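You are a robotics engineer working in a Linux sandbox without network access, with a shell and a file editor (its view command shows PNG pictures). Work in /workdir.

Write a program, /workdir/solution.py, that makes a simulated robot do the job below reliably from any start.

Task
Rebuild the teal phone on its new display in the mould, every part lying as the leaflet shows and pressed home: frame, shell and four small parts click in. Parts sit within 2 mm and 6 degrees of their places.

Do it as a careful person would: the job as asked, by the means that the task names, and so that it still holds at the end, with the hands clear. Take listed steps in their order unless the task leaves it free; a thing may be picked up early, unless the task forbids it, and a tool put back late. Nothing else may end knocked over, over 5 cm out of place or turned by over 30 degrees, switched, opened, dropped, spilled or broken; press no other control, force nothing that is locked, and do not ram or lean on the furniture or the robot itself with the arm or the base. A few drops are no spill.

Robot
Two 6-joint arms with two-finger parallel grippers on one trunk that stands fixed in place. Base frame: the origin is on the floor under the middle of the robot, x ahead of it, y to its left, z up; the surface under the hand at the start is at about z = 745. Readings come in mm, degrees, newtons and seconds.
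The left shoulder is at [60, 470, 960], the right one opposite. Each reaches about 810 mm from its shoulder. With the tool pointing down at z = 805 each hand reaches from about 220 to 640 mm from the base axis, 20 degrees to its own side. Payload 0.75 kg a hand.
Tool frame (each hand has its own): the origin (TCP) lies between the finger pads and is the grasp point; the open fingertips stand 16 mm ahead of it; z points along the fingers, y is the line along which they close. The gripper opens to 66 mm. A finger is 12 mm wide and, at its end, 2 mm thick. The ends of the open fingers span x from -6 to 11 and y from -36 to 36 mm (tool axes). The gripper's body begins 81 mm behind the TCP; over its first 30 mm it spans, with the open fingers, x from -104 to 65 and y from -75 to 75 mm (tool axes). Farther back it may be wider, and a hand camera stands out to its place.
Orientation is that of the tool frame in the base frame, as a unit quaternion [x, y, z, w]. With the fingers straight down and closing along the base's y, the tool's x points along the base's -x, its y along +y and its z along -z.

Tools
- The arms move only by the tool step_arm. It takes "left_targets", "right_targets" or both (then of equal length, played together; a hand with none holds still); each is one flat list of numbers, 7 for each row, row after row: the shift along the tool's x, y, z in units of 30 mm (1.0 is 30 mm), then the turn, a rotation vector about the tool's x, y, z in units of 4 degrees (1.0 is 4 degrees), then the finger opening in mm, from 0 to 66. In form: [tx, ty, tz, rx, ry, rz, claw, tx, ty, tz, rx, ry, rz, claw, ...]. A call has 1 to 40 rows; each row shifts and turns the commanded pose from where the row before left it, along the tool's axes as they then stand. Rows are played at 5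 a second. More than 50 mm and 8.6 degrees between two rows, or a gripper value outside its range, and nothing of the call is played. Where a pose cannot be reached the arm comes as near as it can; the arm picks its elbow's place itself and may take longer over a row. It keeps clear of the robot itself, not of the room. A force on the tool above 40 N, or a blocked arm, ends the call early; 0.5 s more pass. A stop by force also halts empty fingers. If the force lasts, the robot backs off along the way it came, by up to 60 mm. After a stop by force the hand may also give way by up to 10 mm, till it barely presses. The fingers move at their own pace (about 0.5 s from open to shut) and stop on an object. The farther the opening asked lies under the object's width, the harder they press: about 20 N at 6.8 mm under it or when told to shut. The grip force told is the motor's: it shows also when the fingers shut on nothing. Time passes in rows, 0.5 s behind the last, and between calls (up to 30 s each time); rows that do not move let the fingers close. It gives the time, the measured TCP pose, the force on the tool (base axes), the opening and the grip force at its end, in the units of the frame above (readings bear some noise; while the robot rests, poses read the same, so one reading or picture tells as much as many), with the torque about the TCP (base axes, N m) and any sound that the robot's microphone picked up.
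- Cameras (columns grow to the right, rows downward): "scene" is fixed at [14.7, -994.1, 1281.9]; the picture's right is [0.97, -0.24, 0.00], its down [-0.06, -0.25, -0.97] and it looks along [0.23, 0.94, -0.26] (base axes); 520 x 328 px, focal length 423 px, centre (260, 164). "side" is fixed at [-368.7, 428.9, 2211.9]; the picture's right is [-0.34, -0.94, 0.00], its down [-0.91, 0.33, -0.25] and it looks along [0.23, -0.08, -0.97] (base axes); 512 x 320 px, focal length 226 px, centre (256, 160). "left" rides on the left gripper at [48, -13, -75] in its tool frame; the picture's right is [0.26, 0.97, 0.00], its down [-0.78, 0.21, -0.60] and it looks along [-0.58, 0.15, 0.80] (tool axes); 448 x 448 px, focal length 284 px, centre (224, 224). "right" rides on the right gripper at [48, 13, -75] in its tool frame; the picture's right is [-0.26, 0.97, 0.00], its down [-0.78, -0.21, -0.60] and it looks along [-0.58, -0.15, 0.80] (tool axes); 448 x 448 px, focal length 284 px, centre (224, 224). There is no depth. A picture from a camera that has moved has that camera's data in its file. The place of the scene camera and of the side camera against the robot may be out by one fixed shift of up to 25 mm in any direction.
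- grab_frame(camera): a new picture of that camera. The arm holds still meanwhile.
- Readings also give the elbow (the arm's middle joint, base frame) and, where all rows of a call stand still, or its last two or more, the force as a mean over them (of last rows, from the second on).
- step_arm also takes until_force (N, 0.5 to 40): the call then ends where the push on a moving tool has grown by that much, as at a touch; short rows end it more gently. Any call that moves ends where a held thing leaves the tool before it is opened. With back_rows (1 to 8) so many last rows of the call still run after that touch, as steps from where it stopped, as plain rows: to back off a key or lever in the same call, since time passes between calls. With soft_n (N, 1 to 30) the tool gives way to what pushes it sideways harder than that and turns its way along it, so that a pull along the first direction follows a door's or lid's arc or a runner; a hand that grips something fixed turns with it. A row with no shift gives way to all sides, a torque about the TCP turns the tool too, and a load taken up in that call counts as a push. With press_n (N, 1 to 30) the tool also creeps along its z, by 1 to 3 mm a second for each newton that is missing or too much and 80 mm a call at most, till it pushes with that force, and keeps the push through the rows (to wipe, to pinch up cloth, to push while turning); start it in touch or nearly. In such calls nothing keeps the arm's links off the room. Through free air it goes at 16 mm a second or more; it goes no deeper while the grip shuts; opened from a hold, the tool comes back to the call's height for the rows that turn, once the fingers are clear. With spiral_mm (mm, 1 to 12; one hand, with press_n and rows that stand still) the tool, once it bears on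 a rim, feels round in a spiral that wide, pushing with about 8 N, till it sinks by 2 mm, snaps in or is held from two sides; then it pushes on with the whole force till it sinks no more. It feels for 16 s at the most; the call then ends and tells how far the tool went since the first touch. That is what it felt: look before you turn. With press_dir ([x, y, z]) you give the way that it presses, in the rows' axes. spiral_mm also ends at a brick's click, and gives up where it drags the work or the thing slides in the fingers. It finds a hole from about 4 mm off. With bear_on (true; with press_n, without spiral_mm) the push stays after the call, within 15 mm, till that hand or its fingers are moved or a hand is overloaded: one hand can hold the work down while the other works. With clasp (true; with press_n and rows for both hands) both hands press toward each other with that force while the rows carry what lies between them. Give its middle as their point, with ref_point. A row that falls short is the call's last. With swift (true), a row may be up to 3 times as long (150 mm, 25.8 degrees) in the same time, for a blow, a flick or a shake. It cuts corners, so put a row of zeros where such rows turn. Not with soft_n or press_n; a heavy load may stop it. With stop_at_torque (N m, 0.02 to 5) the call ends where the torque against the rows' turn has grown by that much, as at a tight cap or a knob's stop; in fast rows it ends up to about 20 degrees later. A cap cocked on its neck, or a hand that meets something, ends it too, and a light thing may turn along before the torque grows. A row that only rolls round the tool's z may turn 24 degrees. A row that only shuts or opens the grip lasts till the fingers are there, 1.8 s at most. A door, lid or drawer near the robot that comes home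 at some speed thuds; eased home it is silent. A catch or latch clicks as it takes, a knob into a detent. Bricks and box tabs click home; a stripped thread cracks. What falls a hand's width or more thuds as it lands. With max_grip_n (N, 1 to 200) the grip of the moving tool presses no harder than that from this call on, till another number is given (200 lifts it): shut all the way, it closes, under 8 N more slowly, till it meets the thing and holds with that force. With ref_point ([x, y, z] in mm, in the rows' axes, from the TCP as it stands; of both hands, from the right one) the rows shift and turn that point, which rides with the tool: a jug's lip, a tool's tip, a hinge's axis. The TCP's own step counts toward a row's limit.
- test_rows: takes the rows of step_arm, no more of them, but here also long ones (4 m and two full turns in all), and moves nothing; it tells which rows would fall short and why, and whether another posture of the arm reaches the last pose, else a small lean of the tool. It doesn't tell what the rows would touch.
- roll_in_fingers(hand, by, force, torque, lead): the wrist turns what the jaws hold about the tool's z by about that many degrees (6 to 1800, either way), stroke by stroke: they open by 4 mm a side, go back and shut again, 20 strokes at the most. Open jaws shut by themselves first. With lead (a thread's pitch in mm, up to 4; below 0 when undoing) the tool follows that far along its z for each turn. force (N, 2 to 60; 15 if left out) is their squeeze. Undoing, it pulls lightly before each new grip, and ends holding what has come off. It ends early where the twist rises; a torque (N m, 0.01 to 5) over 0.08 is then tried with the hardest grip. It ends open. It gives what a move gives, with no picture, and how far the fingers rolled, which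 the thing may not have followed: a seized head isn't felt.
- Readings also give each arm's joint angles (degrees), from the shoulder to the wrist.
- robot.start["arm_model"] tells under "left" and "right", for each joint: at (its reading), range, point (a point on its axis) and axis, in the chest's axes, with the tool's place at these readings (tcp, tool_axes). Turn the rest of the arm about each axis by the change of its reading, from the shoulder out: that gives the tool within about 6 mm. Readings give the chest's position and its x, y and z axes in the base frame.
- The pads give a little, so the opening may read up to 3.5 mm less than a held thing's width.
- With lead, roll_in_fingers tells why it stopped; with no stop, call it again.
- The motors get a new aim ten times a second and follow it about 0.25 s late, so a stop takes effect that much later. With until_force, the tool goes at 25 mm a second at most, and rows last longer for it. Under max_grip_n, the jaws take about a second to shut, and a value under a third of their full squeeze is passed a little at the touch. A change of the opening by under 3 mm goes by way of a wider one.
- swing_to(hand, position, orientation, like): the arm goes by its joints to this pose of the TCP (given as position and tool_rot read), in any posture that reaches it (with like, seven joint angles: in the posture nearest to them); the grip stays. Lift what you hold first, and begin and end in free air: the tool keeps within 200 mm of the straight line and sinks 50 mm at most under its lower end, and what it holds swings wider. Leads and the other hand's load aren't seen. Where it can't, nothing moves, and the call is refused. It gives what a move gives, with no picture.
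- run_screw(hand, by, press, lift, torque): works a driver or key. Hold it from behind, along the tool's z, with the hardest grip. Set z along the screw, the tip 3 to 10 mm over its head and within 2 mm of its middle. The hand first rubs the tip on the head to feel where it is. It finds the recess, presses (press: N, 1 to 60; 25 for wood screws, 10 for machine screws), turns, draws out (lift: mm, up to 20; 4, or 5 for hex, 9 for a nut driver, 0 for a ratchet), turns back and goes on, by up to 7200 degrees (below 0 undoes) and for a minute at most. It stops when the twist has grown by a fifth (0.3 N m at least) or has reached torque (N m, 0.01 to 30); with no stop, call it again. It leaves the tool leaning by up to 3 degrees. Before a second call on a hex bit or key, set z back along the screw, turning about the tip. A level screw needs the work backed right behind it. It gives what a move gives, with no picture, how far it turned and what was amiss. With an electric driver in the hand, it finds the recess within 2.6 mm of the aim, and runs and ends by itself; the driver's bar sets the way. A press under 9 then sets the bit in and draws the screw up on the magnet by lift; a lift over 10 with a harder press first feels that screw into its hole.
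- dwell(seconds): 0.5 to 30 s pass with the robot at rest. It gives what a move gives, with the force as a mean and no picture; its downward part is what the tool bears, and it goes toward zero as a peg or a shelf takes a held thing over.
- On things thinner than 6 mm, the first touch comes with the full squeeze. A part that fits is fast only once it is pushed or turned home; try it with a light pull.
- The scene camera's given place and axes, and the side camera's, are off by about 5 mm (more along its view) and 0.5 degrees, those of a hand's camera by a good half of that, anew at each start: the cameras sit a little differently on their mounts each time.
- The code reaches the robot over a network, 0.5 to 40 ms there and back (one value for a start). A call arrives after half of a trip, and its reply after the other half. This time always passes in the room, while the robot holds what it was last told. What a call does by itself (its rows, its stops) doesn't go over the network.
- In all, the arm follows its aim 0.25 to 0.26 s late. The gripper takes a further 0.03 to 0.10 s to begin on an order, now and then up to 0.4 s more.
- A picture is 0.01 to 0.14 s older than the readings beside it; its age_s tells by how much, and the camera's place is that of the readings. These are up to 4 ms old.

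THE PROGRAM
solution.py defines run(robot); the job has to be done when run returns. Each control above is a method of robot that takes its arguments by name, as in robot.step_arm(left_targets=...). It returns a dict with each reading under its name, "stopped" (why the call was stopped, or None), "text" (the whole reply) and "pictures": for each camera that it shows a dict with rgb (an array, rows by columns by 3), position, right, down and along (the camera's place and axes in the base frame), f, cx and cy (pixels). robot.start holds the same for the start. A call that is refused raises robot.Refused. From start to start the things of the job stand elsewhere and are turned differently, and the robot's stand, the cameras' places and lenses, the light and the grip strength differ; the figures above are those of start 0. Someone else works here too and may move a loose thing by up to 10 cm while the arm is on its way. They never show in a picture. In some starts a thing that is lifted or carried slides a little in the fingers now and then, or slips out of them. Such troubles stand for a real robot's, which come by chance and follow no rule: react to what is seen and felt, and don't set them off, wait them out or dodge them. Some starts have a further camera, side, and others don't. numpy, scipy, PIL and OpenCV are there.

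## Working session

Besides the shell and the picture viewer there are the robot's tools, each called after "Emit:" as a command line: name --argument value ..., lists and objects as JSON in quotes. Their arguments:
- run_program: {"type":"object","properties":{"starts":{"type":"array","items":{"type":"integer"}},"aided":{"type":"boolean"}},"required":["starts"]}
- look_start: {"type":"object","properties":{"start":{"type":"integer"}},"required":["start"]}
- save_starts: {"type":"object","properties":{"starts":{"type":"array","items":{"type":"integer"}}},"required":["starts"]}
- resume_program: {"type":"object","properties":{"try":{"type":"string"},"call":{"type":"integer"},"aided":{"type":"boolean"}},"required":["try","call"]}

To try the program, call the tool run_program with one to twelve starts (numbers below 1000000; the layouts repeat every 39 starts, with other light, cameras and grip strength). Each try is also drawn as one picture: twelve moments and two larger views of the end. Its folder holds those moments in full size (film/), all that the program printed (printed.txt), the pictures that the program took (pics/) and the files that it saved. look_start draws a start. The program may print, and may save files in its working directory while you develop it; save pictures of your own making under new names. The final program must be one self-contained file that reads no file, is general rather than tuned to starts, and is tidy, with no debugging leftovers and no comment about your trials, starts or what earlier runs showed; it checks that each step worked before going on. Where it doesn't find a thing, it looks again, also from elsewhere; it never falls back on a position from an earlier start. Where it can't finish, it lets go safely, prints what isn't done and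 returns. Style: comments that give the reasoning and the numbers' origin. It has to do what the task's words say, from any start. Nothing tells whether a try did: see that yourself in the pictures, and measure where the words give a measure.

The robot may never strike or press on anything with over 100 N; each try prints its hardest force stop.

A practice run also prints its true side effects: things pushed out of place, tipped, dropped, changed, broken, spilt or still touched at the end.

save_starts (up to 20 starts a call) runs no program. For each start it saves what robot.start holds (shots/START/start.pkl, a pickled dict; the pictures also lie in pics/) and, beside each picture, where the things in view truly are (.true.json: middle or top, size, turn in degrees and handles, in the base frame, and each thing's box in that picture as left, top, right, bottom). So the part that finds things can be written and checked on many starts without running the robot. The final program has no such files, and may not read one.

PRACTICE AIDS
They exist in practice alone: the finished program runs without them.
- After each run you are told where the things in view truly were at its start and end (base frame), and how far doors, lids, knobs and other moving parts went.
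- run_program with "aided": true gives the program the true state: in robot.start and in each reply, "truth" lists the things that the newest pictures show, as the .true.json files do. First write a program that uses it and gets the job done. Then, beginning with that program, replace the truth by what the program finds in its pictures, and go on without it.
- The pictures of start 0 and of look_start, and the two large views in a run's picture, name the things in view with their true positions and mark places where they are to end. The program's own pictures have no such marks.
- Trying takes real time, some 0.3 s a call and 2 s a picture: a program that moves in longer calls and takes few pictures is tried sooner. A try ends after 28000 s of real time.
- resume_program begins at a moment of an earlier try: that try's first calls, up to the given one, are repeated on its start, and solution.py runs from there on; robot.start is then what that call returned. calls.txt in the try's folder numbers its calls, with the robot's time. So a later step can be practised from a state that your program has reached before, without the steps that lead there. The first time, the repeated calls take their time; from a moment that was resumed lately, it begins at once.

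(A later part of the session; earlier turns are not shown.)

```bash
cd /workdir; ls; wc -l src/*.py; cat mk.sh; cat ed.py; cat lg.sh
```

```text
__pycache__
al.py
an2.py
an3.py
an4.py
an5.py
an6.py
an7.py
an8.py
an9.py
arm0.py
avg.py
ba.py
ba1.pkl
ba1.py
carry.py
chk.py
cl.py
col.py
cr.py
dev.py
df.py
e1.py
e2.py
e3.py
e4.py
ed.py
fing.pkl
fing.py
fing2.py
geo.py
kin.py
lf.py
lg.sh
lm.py
mk.sh
mm.py
mont.py
o2.py
o3.py
od.py
ortho.py
ph.py
pics
plot.py
pp.py
r18.npy
reg.pkl
reg.py
reg.txt
reg2.pkl
runs
se.out
se.py
sf.py
sh.py
shots
sl.py
solution.py
src
src_v1
src_v2
src_v3
src_v4
st.py
st0.py
start0
t.py
t1.py
t2.py
t3.py
t_cal.py
t_joint.py
t_search.py
tab.py
tj.py
tr.py
v
x1.py
x10.py
x11.py
x2.py
x3.py
x4.py
x5.py
x6.py
x7.py
x8.py
x9.py
    67 src/a_base.py
   129 src/b_arm.py
    72 src/c_model.py
   107 src/d_things.py
   247 src/e_vision.py
   240 src/f_hand.py
   186 src/g_bench.py
   214 src/g_relief.py
   528 src/h_job.py
    15 src/i_run.py
    73 src/z_dev.py
  1878 total
#!/bin/sh
cd /workdir; cat src/a_base.py src/b_arm.py src/c_model.py src/d_things.py src/e_vision.py src/f_hand.py src/g_relief.py src/g_bench.py "$@" > solution.py; python3 -m py_compile solution.py
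def sub(f,a,b):
    f='src/'+f+'.py';s=open(f).read();assert s.count(a)==1,(f,s.count(a),a);open(f,'w').write(s.replace(a,b))
def cut(f,a,b,new):
    f='src/'+f+'.py';s=open(f).read();assert s.count(a)==1,(f,s.count(a),a);i=s.index(a);j=s.index(b,i) if b else len(s);open(f,'w').write(s[:i]+new+s[j:])
#!/bin/sh
# lg.sh RUN pattern
grep -E "$2" runs/$1/log.txt | sed -E 's/^([0-9]+) [0-9]+s /\1 /; s/(\.[0-9])[0-9]/\1/g; s/the right tool went since the first touch//; s/\] None/]/' | cut -c1-${3:-130}
```

```bash
cd /workdir; cat src/h_job.py
```

```text
# ---------------------------------------------------------------- the job

# The steps in the leaflet's order.
# host, at: what a part lies on, and where. yaw: 0 or 180 grips across its width, 90 along its length.
# depth: how far the fingertips stay over its underside (enough to clear the pockets' 1.1 mm rims, where it is thick enough).
# lead: the height over its place at which it meets its guides. stop: the height down to which it goes freely while held.
Step = namedtuple('Step', 'part host at yaw depth lead stop clicks')
STEPS = [Step('display', 'mould', (0, 0, 23), 0, -1.4, 4.5, 0, False),
         Step('frame', 'display', (0, 0, 2.05), 0, -0.9, 3.5, 1.3, True),
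         Step('vib', 'frame', (-55.4, 18.6, 1.2), 180, 1.8, 1.1, 0, False),
         Step('selfie', 'frame', (-55.4, -15, 1.5), 180, 1.7, 1.1, 0, False),
         Step('ear', 'frame', (-55.4, 2.05, 1), 90, 1.7, 1.1, 0, False),
         Step('main', 'frame', (-34.35, 0, 1), 180, -0.6, 3.5, 2, False),
         Step('shield', 'main', (-3, -9, 1.25), 180, 0.5, 1.8, 1.3, True),
         Step('cam', 'main', (-5.1, 14.05, 1.1), 90, 1.4, 0.8, 0, True),
         Step('charge', 'frame', (49.55, 2.1, 1.3), 0, 1.8, 3.2, 0, False),
         Step('speaker', 'frame', (49.7, -18.5, 1.4), 90, 2, 1.1, 0, True),
         Step('jack', 'frame', (52.3, 20.05, 1.3), 0, 2, 1.1, 0, False),
         Step('batt', 'frame', (8.8, 0, 1.5), 0, 2, 1.1, 0, False),
         Step('shell', 'frame', (0, 0, 1.5), 0, 2, 3, 1, True),
         Step('glass', 'shell', (-39.5, 14, 6.55), 180, 1.1, 0.8, 0, True)]

# Neither hand reaches both the module rest and the mould where they stand, so both are slid here for the work.
WORK = dict(mould=flat(285, -38, TABLE, -90), modules=flat(440, -280, TABLE, -90))
EXPECTED = dict(panels=(500, 340), mould=(530, 120), modules=(500, -130))  # where to look first

# The charging board's edges end too near the next pockets' rims, so it is held by the outer end of its socket.
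SOCKET = Slab(7.3, -2.1, 5, 8.2, 0, 0.8, 3.35, METAL)
TURN = (40, -48)  # the leans, one way and the other, at which the gripper's body still clears the table by about 8 mm

# tool: its pose in the part's axes. proper: whether the part can be put in its place while so held.
# over_table: how high the fingertips then are over the bare table, if that is what the part lies on.
Grasp = namedtuple('Grasp', 'tool width opening proper over_table')


def grasps(step, block):
    """The ways to grip a part from above, each with its drawback as a number and how far it may be raised."""
    slab = block.slab if block else SOCKET if step.part == 'charge' else SHAPES[step.part][0]
    depth = 0.4 * slab.z1 if block else step.depth
    for swivel, drawback in ((0, 0), (-180, 1), (90, 3), (-90, 3))[:2 if slab is SOCKET else 4]:
        yaw = step.yaw + swivel
        length, width = slab.plan[2:4][::-1 if yaw % 180 else 1]
        proper = swivel % 180 == 0 or REPEATS.get(step.part, 180) < 180
        for shift in (0, -0.23, 0.23):
            for gap in (6, 4.5) if slab is SOCKET else (12, 8, 6, 4.5):
                if width + gap < 68:
                    tool = gripping(flat(*slab.plan[:2], 0, yaw) @ flat(x=shift * length), 0, depth)
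                    # The fingertips must catch at least the last 0.7 mm of the part's flank.
                    yield (Grasp(tool, width, min(width + gap, 66), proper and not block, depth - slab.z0),
                           drawback + 6 * abs(shift) + 8 / gap + 3 * (not proper),
                           (1.95 if step.part == 'frame' else slab.z1) - 0.7 - depth)


@cache
def quarter_turns(block):
    """The ways to grip a block with a leaning hand, each with the tool's pose that sets it down a quarter turned."""
    sides, height, ways = np.array(block.slab.plan[2:4]), block.slab.z1, []
    for yaw in (0,) if block.on_side else sorted((0, 180, 90, -90), key=lambda yaw: sides[::-1 if yaw % 180 else 1][1]):
        length, width = sides[::-1 if yaw % 180 else 1]
        # The fingertips are 10 mm wide. Their low corner goes this far short of the block's middle, so that the
        # pads still cover the middle, and the block hangs nearly down to the table when the other corner is the low one.
        short, lean = np.clip(0.55 * height, 1.5, 4), np.radians(TURN[0])
        tool = gripping(flat(yaw=yaw) @ flat(x=short - 5 * np.cos(lean)), 0, 5 * np.sin(lean), TURN[0])
        hanging = max(short + length / 2 - 5 * np.sin(np.radians(-TURN[1])), 5 * np.sin(np.radians(-TURN[1])))
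        ways.append((Grasp(tool, width, width + 14, False, 0), gripping(flat(yaw=yaw), 0, hanging, TURN[1])))
    return ways


class Job:
    def __init__(self, robot):
        self.bench, self.left, self.right = Bench(), Hand(robot, 'left'), Hand(robot, 'right')
        self.busy, self.done = None, []
        self.home = {}  # where each station that has been slid stood before
        self.arranged = False  # whether the mould and the module rest stand at their places of work
        self.gripped = None  # the held part's pose in the tool when it was gripped, or last seen to have slid
        self.proper = False  # whether the held part can be put in its place as it is held
        self.last = None  # where the part in work was last known to be
        self.trim = np.zeros(2)  # how far beside its place that part is aimed, as its earlier misses have taught

    def use(self, hand):
        """Only one hand is over the work at a time; the other waits far to its own side."""
        if self.busy not in (hand, None):
            self.busy.travel(pose((330, -420 * self.busy.mirror, 950), DOWN))
        self.busy = hand
        return hand

    def persist(self, action, *arguments, tries=4):
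        """Repeat an action that meets with trouble, each time from free air."""
        for tries_left in range(tries - 1, -1, -1):
            try:
                return action(*arguments)
            except Trouble as trouble:
                log('TROUBLE', action.__name__, trouble)
                self.back_off()
                if not tries_left:
                    raise Stuck(str(trouble)) from None

    def back_off(self):
        hand = self.busy
        with suppress(Trouble):
            if not hand.part and hand.opening > hand.grip + 3:  # it still grips the mould, or a part that it was about to lift
                hand.fingers(hand.opening + 10)
        with suppress(Trouble):
            hand.swing(flat(z=max(15, TABLE + 70 - hand.tip[2])) @ hand.pose)

    def calibrate(self, hand):
        """Learn how the camera sits on the hand from the fingers, against a background that shows them well."""
        for x, y in ((350, 400), (430, 330), (330, 250)):
            self.use(hand).swing(pose((x, -y * hand.mirror, 950), DOWN))
            views = []
            for opening in (40, 66):
                hand.fingers(opening)
                views.append(hand.look())
            if hand.calibrate(views) > 0.75:
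                return

    def find(self, hand, station):
        """Locate a station anew, and note if someone has moved it from its place of work."""
        before = hand.place.get(station, flat(*EXPECTED[station]))
        self.bench.locate(self.use(hand), station, before[:2, 3])
        if station in WORK and norm((hand.place[station] - before)[:2, 3]) > 35:
            self.arranged = False
            self.left.unsure.add('mould')

    def prepare(self):
        for hand in (self.right, self.left):
            self.persist(self.calibrate, hand)
        for hand, station in ((self.left, 'panels'), (self.right, 'modules')):
            self.persist(self.find, hand, station)
        self.left.unsure.add('mould')

    def arrange(self):
        """Bring the module rest and the mould to their places of work."""
        self.bring(self.right, 'modules', WORK['modules'], 20)
        self.bring(self.left, 'mould', WORK['mould'], 12)
        self.right.place['mould'] = self.left.place['mould']
        self.right.loosen('mould', 15, 6, 3)
        self.right.unsure.add('mould')
        self.arranged = True

    def bring(self, hand, station, goal, tolerance):
        """Slide a station until it stands within so many mm, and degrees, of goal."""
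        if station in hand.unsure:
            self.find(hand, station)
        for _ in range(3):
            off = inv(goal) @ hand.place[station]
            if max(norm(off[:2, 3]), abs(yaw_of(off))) > tolerance:
                self.slide(hand, station, goal)

    def slide(self, hand, station, goal):
        """Slide a station over the table: a rest by the fingertips' friction on a bare spot, the heavier mould gripped."""
        if station != 'mould':
            handle, yaw, span = ((48, -52, 4.3), 90, 0) if station == 'modules' else ((0, -45, 4.1), 90, 0)
        elif 'display' in self.done:
            handle, yaw, span = (0, 0, 23), 0, 59
        else:
            handle, yaw, span = (-20, 0, 17.5), 0, 44

        def tool(place, lean):
            return gripping(place @ flat(*handle), yaw, 0, lean)

        start = self.use(hand).place[station]
        goal = flat(*goal[:2, 3], start[2, 3], yaw_of(goal))
        lean = max(range(-40, 41, 5), key=lambda a: min(30, *(hand.spare(tool(p, a)) for p in (start, goal))) - abs(a) / 10)
        hand.grip = opening = min(span + 14, 66) if span else 30
        hand.travel(hand.above(tool(start, lean), 40))
        self.bench.confirm(hand, station)
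        start = hand.place[station]
        self.home.setdefault(station, start)
        hand.run_in(tool(start, lean), 20)
        left = hand.creep(tool(start, lean), 0 if span else -3)
        hand.relax()
        if span:
            hand.fingers(0)
        log('slide', station, lean, left, hand.opening)
        hand.unsure.add(station)
        hand.haul(flat(*goal[:2, 3], start[2, 3], yaw_of(goal)) @ inv(start), 2 if span else 4)
        hand.fingers(opening)
        hand.rise(40)
        self.bench.locate(hand, station, goal[:2, 3])
        log('now', station, hand.place[station][:3, 3], yaw_of(hand.place[station]), hand.bias)

    def seat(self, step):
        """A part's place in the mould's axes."""
        return self.bench.parts['mould'].get(step.host, np.eye(4)) @ flat(*step.at)

    def choose_grasp(self, hand, step, place, relief):
        """The best grasp for which the fingers have room, raised as far as the ground demands; None if there is none."""
        choices = []
        for grasp, drawback, headroom in grasps(step, self.bench.blocks.get(step.part)):
            lift = max(0, -relief.room(place @ grasp.tool, grasp.opening, grasp.width))
            if lift < headroom and hand.spare(place @ grasp.tool) > 10:
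                over_table = grasp.over_table + lift if relief.is_on_table(place) else None
                choices.append((drawback + 2 * lift, grasp._replace(tool=flat(z=lift) @ grasp.tool, over_table=over_table)))
        return min(choices, key=lambda choice: choice[0])[1] if choices else None

    def choose_turn(self, hand, block, place, relief, margin):
        """A quarter turn for a block on the bare table, if there is room and reach for one with so many mm to spare."""
        for grasp, release in quarter_turns(block) if relief.is_on_table(place) else ():
            if all(relief.is_free(tool, grasp.opening, margin) and hand.spare(tool) > 15 + 2 * margin
                   for tool in (place @ grasp.tool, place @ release)):
                return grasp, release
        return None

    def fetch(self, hand, step):
        """Bring a part from wherever it lies to just over its place, or else one stage nearer to that."""
        bench, part = self.bench, step.part
        lying, block = bench.parts[bench.station_of(part)], bench.blocks.get(part)
        if radius(part) < 14 and tilt_of(lying[part]) < 12:  # too slight a tilt to be sure of in so small a part
            lying[part] = level(lying[part])
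        place, relief = bench.pose_of(hand, part), bench.relief(hand, part)
        self.last = place
        quarter = block and self.choose_turn(hand, block, place, relief, 3)
        if quarter:
            return self.turn_over(hand, part, place, *quarter)
        grasp = self.choose_grasp(hand, step, place, relief)
        log('grasp', part, *(() if grasp is None else (carry(grasp.tool, TIP), yaw_of(grasp.tool), *grasp[1:])))
        clearings = (spot for spot in relief.clearings(part, place, 12) if hand.spare(gripping(spot, 0)) > 15)
        if not grasp:
            goals = (spot for spot in clearings if spot[2, 3] < corners(part, place)[:, 2].min() + 2)
        elif grasp.proper:
            goals = iter([hand.place['mould'] @ self.seat(step)])
        elif block:
            yaws = sorted(range(-180, 180, 15), key=lambda yaw: abs(wrap(yaw - yaw_of(place))))
            goals = (goal for spot in islice(clearings, 0, None, 3) if relief.is_on_table(spot)
                     for goal in (flat(*spot[:3, 3], yaw) for yaw in yaws)
                     if self.choose_turn(hand, block, goal, relief, 10) and hand.spare(goal @ grasp.tool) > 25)
        else:
            goals = (spot for spot in clearings if hand.spare(spot @ grasp.tool) > 15)
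        goal = next(goals, None)
        if goal is None:
            raise Stuck('there is no room on the table')
        log('goal', goal[:3, 3], yaw_of(goal))
        route = relief.route(part, place, goal, hand.shoulder)
        bench.survey(hand, part, route)
        if not grasp:
            return self.pull_clear(hand, part, place, goal)
        self.pick(hand, part, grasp)
        self.convey(hand, goal, route, relief)
        if not grasp.proper:
            self.lay_down(hand, goal @ inv(hand.held))

    def turn_over(self, hand, part, place, grasp, release):
        """Turn a part by a quarter where it lies: from its back onto its side, or from there face up."""
        log('turn', part, place[:3, 3], yaw_of(place), yaw_of(grasp.tool), hand.joints(place @ grasp.tool), hand.joints(place @ release))
        self.bench.survey(hand, part, np.array([place[:2, 3]] * 2))
        self.pick(hand, part, grasp)
        hand.travel(hand.above(place @ release, 24), TABLE + 35)
        self.lay_down(hand, place @ release)

    def pull_clear(self, hand, part, place, goal):
        """Slide a part that can't be gripped to a clearing, with the fingertips on its lower side."""
        body = SHAPES[part][0]
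        downhill = -place[2, :2] / (norm(place[2, :2]) + 0.03)
        spot = carry(place, np.r_[0.3 * downhill * body.plan[2:4], body.z1])
        yaws = np.arange(-180, 180, 15)
        points = np.array([carry(gripping(flat(*spot), yaw), fingers_and_body(0, 0)) for yaw in yaws])
        room = np.minimum(points[..., 2] - self.bench.relief(hand, part).at(points), 3).sum(1)
        touch = gripping(flat(*spot), max(zip(room, yaws), key=lambda one: one[0] + min(hand.spare(gripping(flat(*spot), one[1])), 60))[1])
        hand.travel(hand.above(touch, 30), TABLE + 45)
        hand.fingers(0)
        hand.run_in(touch, 14)
        hand.creep(touch, -4)
        log('pull', part, hand.tip - spot, hand.bearing(), (goal - place)[:2, 3])
        hand.relax()
        hand.haul(flat(*(goal - place)[:2, 3]), 3)
        hand.rise(30)
        raise Astray(goal)

    def lay_down(self, hand, tool):
        """Set the held part on level ground, with the tool about so posed, to be gripped anew."""
        hand.go(hand.above(tool, 24))
        hand.run_in(tool, 12)
        left = hand.creep(tool, -4)
        log('laid', left, hand.free, hand.bearing())
        hand.relax()
        place, hand.part = hand.tool @ hand.held, None
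        hand.fingers(hand.opening + 12)
        hand.rise(30)
        raise Astray(place)

    def set_aside(self, hand):
        """Lay a part that can't be put in its place on a clearing, however it sits in the fingers."""
        relief, near = self.bench.relief(hand, None), flat(*-80 * hand.outward(hand.tip)) @ level(hand.tool @ hand.held)
        for spot in relief.clearings(hand.part, near, 12):
            tool = gripping(flat(*spot[:3, 3]), yaw_of(hand.tool) + 180, 2)
            if spot[2, 3] < relief.table + 6 and hand.spare(tool) > 25:
                hand.travel(hand.above(tool, 24), TABLE + 50, 25)
                self.lay_down(hand, tool)
        raise Stuck('there is no room on the table')

    def pick(self, hand, part, grasp):
        bench = self.bench
        station = bench.station_of(part)
        lying = bench.parts[station]

        def goal():
            return bench.pose_of(hand, part) @ grasp.tool

        def check(doubted=False):
            view, known = bench.watch(hand, station, bench.corners_of(hand, part) if doubted else None)
            wide = doubted and grasp.over_table is not None  # away from the stations, the hand knows less well where it is
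            at, fit = bench.measure([view], station, part, lying[part], LYING * (1 + 3 * wide), (14,) * wide + (7, 3, 2))
            if fit.share > 0.3:
                lying[part] = at
            # A stray may hardly show against what it lies on; then the grip will tell.
            if not bench.finds and not known and fit.share < 0.6:
                hand.unsure.add(station)
                raise Trouble(f'the {NAMES[station]} is not where it was')
            if not bench.finds and fit.share <= 0.3:
                raise Astray(bench.pose_of(hand, part))

        hand.grip = grasp.opening
        hand.travel(hand.above(goal(), 28), TABLE + 45, max_grip_n=200)
        check(True)
        hand.run_in(goal(), 14)
        check()
        if grasp.over_table is not None:  # the table's height is known to only 1.5 mm, so it is felt for
            higher = hand.creep(goal(), -grasp.over_table - 3.5) + grasp.over_table
            log('felt', higher, hand.free, hand.bearing())
            lying[part] = flat(z=np.clip(higher, -3, 3)) @ lying[part]
            if grasp.over_table > 0.5:
                hand.relax()
                hand.rise(24)
                hand.run_in(goal(), 14)
            check()
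        left = hand.creep(goal(), 0.15)
        if hand.bearing() < 2.5 or left > 2.5:  # else the fingertips are on what the part lies on, and best stay there
            hand.relax()
        log('at part', part, twist(inv(goal()) @ hand.tool), left, hand.bearing())
        hand.fingers(0, 8)
        if hand.bearing() > 0:
            hand.relax()
        if not -2.5 < hand.opening - grasp.width < 1.5:
            log('MISSED', hand.opening)
            hand.fingers(grasp.opening)
            hand.rise(30)
            raise Astray(bench.pose_of(hand, part))
        bench.watch(hand, station, bench.corners_of(hand, part))
        # The fingers centre and square the part; only its place along them and its pitch are as it lay.
        off = twist(inv(hand.tool) @ goal()) * (1, 0, 1, 0, 1, 0)
        hand.part, hand.held, hand.span = part, untwist(off) @ inv(grasp.tool), hand.opening
        self.gripped, self.proper = hand.held, grasp.proper
        del lying[part]
        log('gripped', hand.opening - grasp.width, off[::2])
        hand.rise(9)

    def convey(self, hand, goal, route, relief):
        """Carry the held part along a route, 8 mm over whatever lies beneath, so that a slip is only a short fall."""
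        start = hand.tool @ hand.held
        waist, *_, wrist = hand.joints(goal @ inv(hand.held)) - hand.joints(hand.tool)
        swivel = waist - wrist + wrap(yaw_of(goal) - yaw_of(start) - waist + wrist)  # the way round that the wrist allows
        count = 4 * int(np.ceil(max(length_of(route) / 20, abs(swivel) / 12, 1))) + 1
        places = [flat(*point, 0, yaw_of(start) + swivel * k) for point, k in zip(along(route, count), np.linspace(0, 1, count))]
        ground = [relief.under(hand.part, place, 8).max() for place in places]
        for k in range(0, count, 4):
            place = flat(z=max(ground[max(k - 4, 0):k + 5]) + 8) @ places[k]
            hand.go(place @ inv(hand.held))
            hop(self, hand, k, count, place)

    def check_grip(self, hand, view):
        """See in a picture taken at the mould how the held part sits in the fingers."""
        tool = inv(hand.place['mould']) @ hand.tool
        axes = np.kron(np.eye(2), self.gripped[:3, :3].T)
        (firm, as_gripped), (slid, as_slid) = (
            self.bench.measure([view], 'mould', hand.part, tool @ self.gripped, axes @ leeway @ axes.T)
            for leeway in (spread(0.3, 0.1, 0.2, 0.3, 1, 0.3), spread(3, 0.1, 2, 0.3, 6, 0.3)))
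        # A looser fit always gains a few edge points by chance; only a clear gain means that the part has slid (down).
        if as_slid.share > 0.5 and as_slid.count > 1.3 * as_gripped.count + 4 and (slid - tool @ self.gripped)[2, 3] < 1:
            hand.held = self.gripped = inv(tool) @ slid
            log('SLID', hand.part)
        elif as_gripped.share > 0.5:
            hand.held = inv(tool) @ firm

    def put(self, hand, step):
        """Set the held part into its place. A landing is good to about 0.5 mm, so it may take a few."""
        def goal(height=0):
            return hand.place['mould'] @ self.seat(step) @ flat(*self.trim, height) @ inv(hand.held)

        def miss():
            return (inv(goal() @ hand.held) @ hand.tool @ hand.held)[:3, 3]

        clicks = self.clicks()
        hand.travel(hand.above(goal(step.lead), 26), TABLE + 40, 25)
        for tries_left in range(4, -1, -1):
            self.check_grip(hand, self.bench.confirm(hand, 'mould'))
            hand.run_in(goal(step.lead), 14)
            self.check_grip(hand, self.bench.confirm(hand, 'mould'))
            hand.creep(goal(step.lead))
            log('at lead', step.part, miss(), hand.bearing())
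            if self.clicks() == clicks:
                hand.creep(goal(), -1, False)
            log('down', miss(), hand.bearing())
            for _ in range(4 * step.clicks):
                if self.clicks() == clicks and hand.bearing() < 7:
                    hand.push(1.5)
                    log('  push', miss(), hand.bearing())
            hand.relax()
            log('relaxed', miss(), hand.bearing())
            self.check_grip(hand, self.bench.watch(hand, 'mould')[0])
            aside, high = np.abs(miss()[:2]).max(), miss()[2] - step.stop
            log('seen', miss(), truth(step.part))
            if self.clicks() > clicks or aside < 0.4 or aside < 1 and high < 0.6 or not tries_left:
                break
            hand.rise(24)
        hand.part = None
        hand.fingers(hand.span + 7)
        log('opened', hand.opening - hand.span)
        self.bench.parts['mould'][step.part] = self.seat(step)
        hand.rise(22)

    def clicks(self):
        return self.left.clicks + self.right.clicks

    def inspect(self, hand, step):
        """Measure a part in the mould from two opposite sides. Gives how far its corners lie beside and over their places."""
        lying, views = self.bench.parts['mould'], []
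        hand.grip = 66
        for yaw in (step.yaw, step.yaw - 180):
            hand.travel(gripping(hand.place['mould'] @ self.seat(step), yaw, 22 + radius(step.part) / 2) @ flat(x=12), TABLE + 45)
            views.append(self.bench.confirm(hand, 'mould', self.bench.corners_of(hand, step.part)))
        lying.pop(step.part)
        if lying:
            self.bench.follow_phone(views[-1])
        at, fit = self.bench.measure(views, 'mould', step.part, self.seat(step), PROPPED)
        if fit.share < 0.4:
            raise Astray(hand.place['mould'] @ self.seat(step))
        lying[step.part] = at
        off = corners(step.part, inv(self.seat(step)) @ at) - corners(step.part, np.eye(4))
        log('INSPECT', step.part, fit.share, twist(inv(self.seat(step)) @ at), np.abs(off[:, :2]).max(), off[:, 2].max(), truth(step.part))
        return np.abs(off[:, :2]).max(), off[:, 2].max()

    def press(self, hand, step, clicks):
        """Press on a part's middle with the shut fingertips until so many clips hold. Too much force springs a clip again."""
        top = max(slab.z1 for slab in SHAPES[step.part] if not slab.wall and norm(slab.plan[:2]) < 1)
        goal = gripping(level(hand.place['mould'] @ self.bench.parts['mould'][step.part]), step.yaw - 180, top)
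        hand.travel(hand.above(goal, 28), TABLE + 45)
        hand.fingers(0)
        hand.run_in(goal, 10)
        hand.creep(goal, -3)
        log('touch', step.part, hand.tip - carry(goal, TIP), hand.bearing())
        for _ in range(8 if radius(step.part) > 50 else 4):
            if self.clicks() < clicks:
                hand.push(1.5)
                log('  press', hand.tip - carry(goal, TIP), hand.bearing())
        hand.relax()
        hand.rise(22)

    def is_near_seat(self, step):
        at = self.bench.parts['mould'].get(step.part)
        if at is None or step.part in self.bench.blocks:
            return False
        off = inv(self.seat(step)) @ at
        return norm(off[:3, 3]) < 5 and abs(wrap(yaw_of(off), REPEATS.get(step.part, 360))) < 12

    def settle(self, hand, step, clicks):
        """See whether a part at its place is home, pressing it if it has clips."""
        lying = self.bench.parts['mould']
        for presses in range(3):
            aside, high = self.inspect(hand, step)
            if self.clicks() >= clicks and (step.clicks or aside < 1.2 and high < 1.0):
                lying[step.part] = flat(*lying[step.part][:2, 3], self.seat(step)[2, 3], yaw_of(lying[step.part]))
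                return True
            if not step.clicks or aside > 1.5 or presses == 2:
                break
            self.press(hand, step, clicks)
        self.trim = np.clip(self.trim - 0.6 * (inv(self.seat(step)) @ lying[step.part])[:2, 3] * (aside < 1.5), -0.7, 0.7)
        log('AGAIN', step.part, self.trim)
        return False

    def fit(self, step):
        """Do one step of the leaflet, and see that it is done."""
        bench, part = self.bench, step.part
        hand = self.left if part in WAITING['panels'] else self.right
        clicks, troubles, self.trim, bench.finds = self.clicks() + step.clicks, 0, np.zeros(2), []
        for _ in range(50):
            try:
                if not self.arranged and not hand.part:
                    self.arrange()
                elif self.use(hand).unsure:
                    self.find(hand, min(hand.unsure))
                elif hand.part and (troubles > 2 or not self.proper or not self.arranged):
                    self.set_aside(hand)
                elif hand.part:
                    self.put(hand, step)
                elif not bench.station_of(part):
                    bench.seek(hand, part, self.last)
                elif self.is_near_seat(step) and self.settle(hand, step, clicks):
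                    self.done.append(part)
                    return
                else:
                    troubles = 0
                    self.reach_for(hand, step)
                    self.fetch(hand, step)
            except Trouble as trouble:
                log('TROUBLE', part, type(trouble).__name__, trouble.args[0][:3, 3] if isinstance(trouble, Astray) else trouble)
                troubles += 1
                if isinstance(trouble, Astray):
                    self.last = trouble.args[0]
                    for lying in bench.parts.values():
                        lying.pop(part, None)
                self.back_off()
        raise Stuck(f'the {NAMES[part]} could not be fitted')

    def reach_for(self, hand, step):
        """Get ready to fetch a part: pull its rest nearer if need be, and look at the mould, which a panel will hide."""
        station, lying = self.bench.station_of(step.part), self.bench.pose_of(hand, step.part)
        short = 60 - hand.spare(gripping(level(lying), step.yaw, 30))
        if short > 5 and station == 'panels' and self.bench.parts[station][step.part][2, 3] > 3:
            self.slide(hand, station, flat(*-(short + 15) * hand.outward(lying[:3, 3])) @ hand.place[station])
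        if step.part in ('display', 'shell', 'glass') and station != 'mould':
            hand.travel(hand.above(gripping(hand.place['mould'] @ self.seat(step), step.yaw), 60), TABLE + 80)
            self.bench.confirm(hand, 'mould')

    def finish(self):
        """Let go of whatever is held, slide the stations back to where they stood, and take the hands clear."""
        if self.busy.part:
            with suppress(Trouble, Stuck):
                self.set_aside(self.busy)
        for station, hand in (('panels', self.left), ('mould', self.left), ('modules', self.right)):
            if station in self.home:
                try:
                    self.persist(self.bring, hand, station, self.home[station], 22)
                except Stuck as reason:
                    print(f'Not done: the {NAMES[station]} is not back at its place ({reason}).')
        with suppress(Stuck):
            self.persist(self.use, None)
```

```bash
cd /workdir; cat src/a_base.py src/b_arm.py src/c_model.py src/d_things.py
```

```text
import copy
from collections import namedtuple
from contextlib import suppress
from functools import cache
from itertools import islice

import cv2
import numpy as np
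from scipy.sparse import coo_matrix, csgraph
from scipy.spatial.transform import Rotation

# ---------------------------------------------------------------- poses (4x4 matrices, mm and degrees)


def turn(vector):
    return Rotation.from_rotvec(vector, degrees=True).as_matrix()


def turn_of(matrix):
    return Rotation.from_matrix(matrix[:3, :3]).as_rotvec(degrees=True)


def pose(position=(0, 0, 0), axes=np.eye(3)):
    out = np.eye(4)
    out[:3, :3], out[:3, 3] = axes, position
    return out


def flat(x=0, y=0, z=0, yaw=0):
    return pose((x, y, z), turn((0, 0, yaw)))


def inv(p):
    return pose(-p[:3, :3].T @ p[:3, 3], p[:3, :3].T)


def carry(p, points):
    return np.asarray(points, float) @ p[:3, :3].T + p[:3, 3]


def twist(p):
    """A small pose as six numbers: shift and rotation vector."""
    return np.r_[p[:3, 3], turn_of(p)]


def untwist(six):
    return pose(six[:3], turn(six[3:]))


def yaw_of(p):
    return np.degrees(np.arctan2(p[1, 0], p[0, 0]))


def tilt_of(p):
    return np.degrees(np.arccos(np.clip(p[2, 2], -1, 1)))


def level(place):
    return flat(*place[:3, 3], yaw_of(place))


def wrap(angle, period=360):
    return (angle + period / 2) % period - period / 2


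norm = np.linalg.norm

# ---------------------------------------------------------------- the arms

# Link lengths and joint ranges as robot.start['arm_model'] gives them; all joints are counted as on the right arm.
UPPER_ARM, FOREARM, HAND = np.array([59.55, 0, 300]), 300, 199.7
LOWEST, HIGHEST = np.array([-175, -104, 2, -175, -105, -175]), np.array([175, 70, 178, 175, 126, 175])
STIFFNESS = np.array([1.5, 4.6, 3.9, 0.3, 0.8, 0.2])  # N m for each degree that a joint trails its command
STICTION = np.array([0.13, 0.87, 0.3, 0.1, 0.15, 0.15])  # degrees that its command must lead before a joint turns
DOWN = turn((0, 180, 0))


class Trouble(Exception):
    """A step can't be finished as planned."""


class Astray(Trouble):
    """The part in work has slipped or isn't where it was; the argument is its last known pose."""


class Stuck(Exception):
    """A step can't be finished at all."""


class Arm:
    """One arm as its readings tell it, and the pose it was last commanded to."""

    def __init__(self, robot, side):
        self.robot, self.side = robot, side
        self.mirror = 1 if side == 'right' else -1
        self.shoulder = np.array(robot.start['chest position']) + (60, -470 * self.mirror, 0)
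        self.grip, self.clicks = 66, 0  # clicks: clips heard taking, less those heard letting go
        self.part = self.held = self.span = None  # the part in the fingers, its pose in the tool, and the opening then
        self.note(robot.start)
        self.command = self.pose

    def note(self, reply):
        name = self.side + '_'
        self.pose = pose(reply[name + 'position'], Rotation.from_quat(reply[name + 'tool_rot']).as_matrix())
        self.force, self.opening = np.array(reply[name + 'contact_force']), reply[name + 'opening']
        self.listen(reply)

    def listen(self, reply):
        heard = ' '.join(line for line in reply['text'].split('\n') if line.startswith('heard'))
        self.clicks += heard.count('snap') - heard.count('pop')

    def order(self, control, **arguments):
        """Make a move, take in the reply, and raise what went wrong."""
        try:
            reply = control(**arguments)
        except self.robot.Refused as refusal:
            self.command = self.pose
            raise Trouble(str(refusal)) from None
        self.note(reply)
        stopped = reply.get('stopped') or ''
        if stopped:
            self.command = self.pose
        if self.part and ('left the tool' in stopped or self.opening < self.span - 2.5):
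            self.part = None
            raise Astray(self.pose @ self.held)
        if stopped and 'left the tool' not in stopped:
            raise Trouble(stopped)

    def forward(self, joints):
        """The tool's pose at these joint angles."""
        upper = pose(self.shoulder, turn((0, 0, joints[0])) @ turn((0, joints[1], 0)))
        wrist = pose((0, 0, FOREARM), Rotation.from_euler('ZYZ', joints[3:], degrees=True).as_matrix())
        return upper @ pose(UPPER_ARM, turn((0, joints[2], 0))) @ wrist @ flat(z=HAND)

    def gearing(self, joints, point):
        """How the tool shifts at this point, and turns, for a degree of each joint."""
        back = inv(self.forward(joints)) @ pose(point)
        return np.array([twist(pose(-point) @ self.forward(joints + k) @ back) * 100 for k in np.eye(6) / 100]).T

    def joints(self, tool):
        """Joint angles for a tool pose, elbow up."""
        wrist = tool[:3, 3] - HAND * tool[:3, 2] - self.shoulder
        upper, crank = norm(UPPER_ARM), np.arctan2(UPPER_ARM[0], UPPER_ARM[2])
        cosine = (wrist @ wrist - upper ** 2 - FOREARM ** 2) / (2 * upper * FOREARM)
        if cosine > 1:
            raise Trouble('out of reach')
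        bend = np.arccos(cosine)
        rise = np.arctan2(norm(wrist[:2]), wrist[2]) - np.arctan2(FOREARM * np.sin(bend), upper + FOREARM * cosine)
        waist, shoulder, elbow = np.degrees([np.arctan2(wrist[1], wrist[0]), rise - crank, bend + crank])
        forearm = turn((0, 0, waist)) @ turn((0, shoulder + elbow, 0))
        return np.r_[waist, shoulder, elbow, Rotation.from_matrix(forearm.T @ tool[:3, :3]).as_euler('ZYZ', degrees=True)]

    def weightless(self, joints):
        """The command that holds the joints at these angles with no help from their friction."""
        upper, fore, hand = np.sin(np.radians([joints[1] + 11, joints[1] + joints[2], joints[1] + joints[2] + joints[4]]))
        return joints - (0, 1.6 * upper, 0.42 * fore, 0, 0.3 * hand, 0)  # degrees that each link sags when level

    def spare(self, tool):
        """How far (mm) the wrist stays within the arm's stretch; small too where a joint nears its end."""
        stretch = norm(UPPER_ARM) + FOREARM - norm(tool[:3, 3] - HAND * tool[:3, 2] - self.shoulder)
        if stretch <= 0:
            return stretch
        joints = self.joints(tool)
        return min(stretch, 4 * min((joints - LOWEST).min(), (HIGHEST - joints).min(), joints[4] - 8))

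    def outward(self, point):
        """The level direction from the shoulder to a point."""
        way = (point - self.shoulder) * (1, 1, 0)
        return way / norm(way)

    def play(self, poses, **options):
        """Command these poses, a row each."""
        rows = []
        for step in poses:
            rows += [*twist(inv(self.command) @ step) / (30, 30, 30, 4, 4, 4), self.grip]
            self.command = step
        for k in range(0, len(rows), 7 * 40):
            self.order(self.robot.step_arm, **{self.side + '_targets': [float(x) for x in rows[k:k + 7 * 40]]}, **options)

    def line(self, goal, pace=45):
        """Rows along a straight line from the present command, at most pace mm and 7 degrees each."""
        start = self.command
        change, wrist = inv(start) @ goal, self.joints(goal)[5] - self.joints(start)[5]
        roll = np.degrees(np.arctan2(change[1, 0] - change[0, 1], change[0, 0] + change[1, 1]))
        roll = wrist + wrap(roll - wrist)  # the way round that keeps the last joint in its range
        shift, tilt = goal[:3, 3] - start[:3, 3], turn_of(goal @ flat(yaw=-roll) @ inv(start))
        count = int(np.ceil(max(norm(shift) / pace, (norm(tilt) + abs(roll)) / 7.5, 1)))
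        return [pose(start[:3, 3] + shift * k, turn(tilt * k) @ start[:3, :3] @ turn((0, 0, roll * k)))
                for k in np.arange(1, count + 1) / count]

    def swing(self, goal):
        """Go to a pose by the joints. This hits their angles several times more exactly than rows do."""
        like = np.insert(self.joints(goal) * (self.mirror, 1, 1, self.mirror, 1, self.mirror), 2, 0)
        self.command = goal
        self.order(self.robot.swing_to, hand=self.side, position=goal[:3, 3].tolist(), like=like.tolist(),
                   orientation=Rotation.from_matrix(goal[:3, :3]).as_quat().tolist())
# ---------------------------------------------------------------- shapes


def outline(x, y, length, width, radius, spacing=None):
    """Points round a rounded rectangle, anticlockwise, with their outward normals.

    Without spacing these are the polygon's corners; with it, evenly spread samples of its edge."""
    radius = min(radius, length / 2, width / 2)
    half = np.array([length / 2 - radius, width / 2 - radius])
    corners = half * np.array([[1, 1], [-1, 1], [-1, -1], [1, -1], [1, 1]])
    points, normals = [], []
    for k in range(4):
        if spacing:
            arc = round(radius * np.pi / 2 / spacing + 0.2)
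            side = round(norm(corners[k + 1] - corners[k]) / spacing)
            angles = k + (np.arange(arc) + 0.5) / max(arc, 1)
            steps = (np.arange(side) + 1) / (side + 1)
        else:
            angles, steps = k + np.linspace(0, 1, 6 if radius else 1), []
        for angle, step in [(a, 0) for a in angles] + [(k + 1, s) for s in steps]:
            normal = np.array([np.cos(angle * np.pi / 2), np.sin(angle * np.pi / 2)])
            points.append(corners[k] + step * (corners[k + 1] - corners[k]) + radius * normal)
            normals.append(normal)
    return np.reshape(points, (-1, 2)) + (x, y), np.reshape(normals, (-1, 2))


def lifted(points, z):
    return np.c_[points, np.full(len(points), float(z))]


def lattice(length, width, spacing):
    """Points spread evenly over a rectangle round the origin."""
    x, y = ((np.arange(n) + 0.5) / n * side - side / 2 for side in (length, width) for n in [max(1, round(side / spacing))])
    return np.stack(np.meshgrid(x, y, indexing='ij'), -1).reshape(-1, 2)


class Slab:
    """An upright block with a rounded-rectangle plan; with wall it is a rim round a pocket.

    edges names the edges that are crisp enough to measure on: t(op), f(oot), i(nner top), j (inner foot)."""

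    def __init__(self, x, y, length, width, radius, z0, z1, top, side=None, wall=0, edges='t'):
        self.plan, self.z0, self.z1, self.wall, self.edges = (x, y, length, width, radius), z0, z1, wall, edges
        self.top, self.side = top, side or tuple(0.55 * c for c in top)
        inner = (x, y, length - 2 * wall, width - 2 * wall, max(radius - wall, 0.01 * radius))
        outer = outline(*self.plan)[0]
        self.corners, self.radius = np.r_[lifted(outer, z0), lifted(outer, z1)], np.hypot(length, width) / 2
        self.lids, self.flanks = [lifted(outer, z1)], []
        rings = [outer]
        if wall:
            hole = outline(*inner)[0]
            rings.append(hole[::-1])
            self.lids = [lifted([outer[k - 1], outer[k], hole[k], hole[k - 1]], z1) for k in range(len(outer))]
        if z1 > z0:
            self.flanks = [np.r_[lifted([r[k - 1], r[k]], z0), lifted([r[k], r[k - 1]], z1)]
                           for r in rings for k in range(len(r))]
        spacing = np.clip((length + width) / 30, 1.2, 3)
        samples = [np.zeros((0, 7))]
        for kind in edges:
            points, normals = outline(*(inner if kind in 'ij' else self.plan), spacing)
            normals = -normals if kind in 'ij' else normals
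            foot = kind in 'fj'
            samples.append(np.c_[lifted(points, z0 if foot else z1), lifted(normals, 0), np.full(len(points), foot)])
        self.samples = np.concatenate(samples)

    def covers(self, points):
        x, y, length, width, radius = self.plan
        beyond = np.abs(points - (x, y)) - (length / 2 - radius, width / 2 - radius)
        distance = norm(np.maximum(beyond, 0), axis=-1) + np.minimum(beyond.max(-1), 0) - radius
        return (distance <= 0) & (distance > -(self.wall or np.inf))


GREEN, BLUE, BEIGE = (74, 115, 71), (90, 120, 145), (160, 154, 138)
METAL, GREY, DARK, BLACK = (170, 172, 170), (130, 132, 132), (54, 55, 55), (25, 25, 25)
RED, ORANGE, YELLOW, GOLD, TEAL = (132, 48, 43), (168, 105, 56), (192, 155, 48), (165, 138, 68), (44, 98, 104)
BOARD, NAVY, PALE, IVORY = (51, 90, 60), (50, 62, 102), (170, 173, 172), (185, 184, 167)


def mark(x, y, length, width, z, colour, radius=0, edges='t'):
    return Slab(x, y, length, width, radius, z, z, colour, edges=edges)


def disc(x, y, diameter, z, colour, edges='t'):
    return mark(x, y, diameter, diameter, z, colour, diameter / 2, edges)


SHAPES = dict(
    display=[Slab(0, 0, 128.2, 59, 7.1, 0, 1.3, BLACK, BLACK, edges='f'), mark(0, 0, 125.9, 56.4, 1.3, METAL, 5.7),
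             mark(6, -4, 72.4, 8, 1.3, ORANGE), mark(51.3, 1, 18.2, 38.2, 1.3, (215, 140, 95)),
             mark(-33.2, -4, 6, 10.2, 1.3, YELLOW), mark(51.7, 10.1, 9, 12.1, 1.3, (70, 120, 170))],
    frame=[Slab(0, 0, 128.1, 59, 7, 0, 0.9, BLACK, BLACK), mark(0, 0, 120.1, 52.3, 0.9, GREY, 1),
           mark(8.2, 0, 55.6, 52, 0.9, PALE, edges=''), mark(48.2, 0, 24.8, 52.4, 0.9, DARK),
           mark(-34.85, -9.1, 12, 13.1, 0.9, ORANGE), mark(-33.6, 18.35, 4.75, 5.15, 0.9, (160, 142, 40)),
           mark(8.5, 10.45, 36.2, 5.3, 0.9, (200, 204, 208)), mark(8.5, -10.45, 36.2, 5.3, 0.9, (200, 204, 208)),
           Slab(0, 0, 125.2, 55.85, 4.8, 0.9, 1.95, BLACK, BLACK, wall=1.7, edges='i')],
    shell=[Slab(0, 0, 127.9, 59, 7.1, 0, 6, TEAL, edges='tf'), disc(-39.5, 0.1, 4.1, 6, IVORY),
           disc(-39.5, 14, 13.7, 7.15, DARK)],
    vib=[Slab(0, 0, 8.3, 8.3, 4.15, 0, 3.3, METAL), disc(0, 0, 6.2, 3.7, (49, 85, 145))],
    ear=[Slab(0, 0, 6.6, 13.5, 0, 0, 2.85, METAL), mark(0, 0, 4, 10.9, 3.4, RED)],
    selfie=[Slab(0, 0, 8.1, 8.1, 0, 0, 2.85, (45, 45, 45)), disc(0, 0, 3, 4.6, (30, 36, 56))],
    jack=[Slab(0, 0, 13.5, 6.45, 0, 0, 4, IVORY, (150, 150, 135)), mark(5.55, 0, 2.35, 5.9, 4, DARK)],
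    cam=[Slab(0, 0, 11, 11, 0, 0, 2.85, GOLD), Slab(0, 0, 8.15, 8.15, 4.075, 2.85, 4, (50, 50, 52), BLACK)],
    shield=[Slab(0, 0, 17.3, 25.2, 0, 0, 2, METAL), mark(0, 0, 11.95, 19.95, 2.35, ORANGE)],
    speaker=[Slab(0, 0, 18.9, 13, 0, 0, 4.2, (45, 45, 45)), mark(0, 0, 13, 9, 4.2, METAL)],
    glass=[Slab(0, 0, 12, 12, 6, 0, 2.45, METAL), disc(0, 0, 10.6, 2.6, BLACK)],
    main=[Slab(0, 0, 27.8, 50.1, 0, 0, 1, BOARD, edges='tf'),
          disc(9.95, 21.05, 5.3, 1, (205, 180, 110)), disc(9.95, -21.05, 5.3, 1, (205, 180, 110)),
          disc(9.95, 21.05, 2.4, 1, DARK, ''), disc(9.95, -21.05, 2.4, 1, DARK, ''),
          Slab(-5.1, 14.05, 14.1, 14.1, 0, 1, 1.3, (140, 145, 120), wall=1.4, edges='ti'),
          Slab(10.2, 0, 3.2, 11.8, 0, 1, 2.4, DARK), Slab(-3, -9, 14.4, 22.25, 0, 1, 2.25, METAL),
          mark(-3.1, -3.5, 12.1, 9, 2.4, DARK), mark(-3.1, -14.2, 12.1, 9.45, 2.4, DARK)],
    charge=[Slab(0, 0, 19.9, 21.9, 0, 0, 0.8, NAVY, edges='tf'),
            disc(-6, 7.1, 5.6, 0.8, (190, 165, 105)), disc(-6, -6.9, 5.6, 0.8, (190, 165, 105)),
            disc(-6, 7.1, 2.6, 0.8, DARK, ''), disc(-6, -6.9, 2.6, 0.8, DARK, ''),
            Slab(0.2, 6.6, 3.4, 3.1, 0, 0.8, 1.7, GOLD), Slab(6.35, -2.1, 6.7, 8.2, 0, 0.8, 3.35, METAL)],
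    batt=[Slab(0, 0, 52.9, 43.2, 0, 0, 4.55, (50, 50, 50)), mark(-22.5, 0, 7.3, 41.5, 4.55, YELLOW)],
    modules=[Slab(0, 0, 206, 204, 6, 0, 4.25, BLUE, edges='tf')],
    panels=[Slab(0, 0, 150, 262, 6, 0, 4.05, BEIGE, edges='tf')],
    mould=[Slab(0, 0, 176, 106, 6, 0, 13.6, METAL, (60, 85, 55)), Slab(0, 0, 116.2, 44.1, 0, 13.6, 22, RED, (35, 18, 15))],
)

# Where the parts wait on their rests (the rests' own axes); all lie on pedestals whose tops are 13 mm up.
WAITING = dict(
    panels=dict(display=(0, -90), frame=(0, 0), shell=(0, 90)),
    modules=dict(vib=(-78, -78), ear=(-32, -78), selfie=(14, -78), jack=(66, -78), cam=(-78, -22), shield=(-26, -22),
                 speaker=(28, -22), glass=(80, -22), main=(-72, 56), charge=(-16, 56), batt=(58, 56)),
    mould={})
STATIONS = list(WAITING)
PEDESTAL, TABLE = 13, 745
MAT = np.array([(215, -430), (660, 620)])  # the free table: from its near edge to the leaflet, and to the next bench
OVERHANG = np.array([42, 25])  # how far the gripper's body may stand out over that; the robot's platform begins at x = 165

# Pedestals and posts are not measured on: they only hide things and stand in the way.
SHAPES['modules'] += [Slab(*at, *((18.5, 16.5) if part == 'shield' else np.multiply(SHAPES[part][0].plan[2:4], 0.8)),
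                           0, 4.2, PEDESTAL, BLUE, edges='') for part, at in WAITING['modules'].items()]
SHAPES['panels'] += [Slab(x, y, 8, 44, 0, 4.05, PEDESTAL, BEIGE, edges='')
                     for _, y in WAITING['panels'].values() for x in (-46, 46)]
SHAPES['posts'] = [Slab(x * i, y * j, *size, 0, 13.6, 27.5, GREY, edges='')
                   for x, y, *size in ((50, 33, 12, 6), (67.4, 16, 6, 12)) for i in (-1, 1) for j in (-1, 1)]


# Turns after which a part looks the same again.
REPEATS = dict(vib=1, glass=1, selfie=90, cam=90, ear=180, shield=180, speaker=180)


def corners(part, place):
    return carry(place, np.concatenate([slab.corners for slab in SHAPES[part]]))


def radius(thing):
    return SHAPES[thing][0].radius



def half_size(part):
    """Half the sides of the box round a part."""
    return np.r_[SHAPES[part][0].plan[2:4], max(slab.z1 for slab in SHAPES[part])] / 2


def on_mat(points, margin=0):
    return np.all((points[..., :2] > MAT[0] + margin) & (points[..., :2] < MAT[1] - margin), -1)


# A part that doesn't lie face up, as a plain block. On its side, its face looks along the block's x.
Block = namedtuple('Block', 'slab on_side')


def as_block(part, place):
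    """The block for a part that lies so, and the block's upright pose."""
    body, half, face = SHAPES[part][0], half_size(part), place[:3, 2]
    middle, on_side = carry(place, half * (0, 0, 1)), face[2] > -0.7
    if on_side:
        k = np.abs(place[2, :2]).argmax()
        up = (0, 0, 1) - face[2] * face if body.plan[4] else place[:3, k] * place[2, k]  # a disc stands any way round
        axes, half = np.c_[face, np.cross(up, face) / norm(up), up / norm(up)], half[[2, 1 - k, k]]
    else:
        axes = place[:3, :3] * (1, -1, -1)
    slab = Slab(0, 0, *2 * half[:2], 0 if on_side else body.plan[4], 0, 2 * half[2], body.top)
    return Block(slab, on_side), pose(middle, axes) @ flat(z=-half[2])
```

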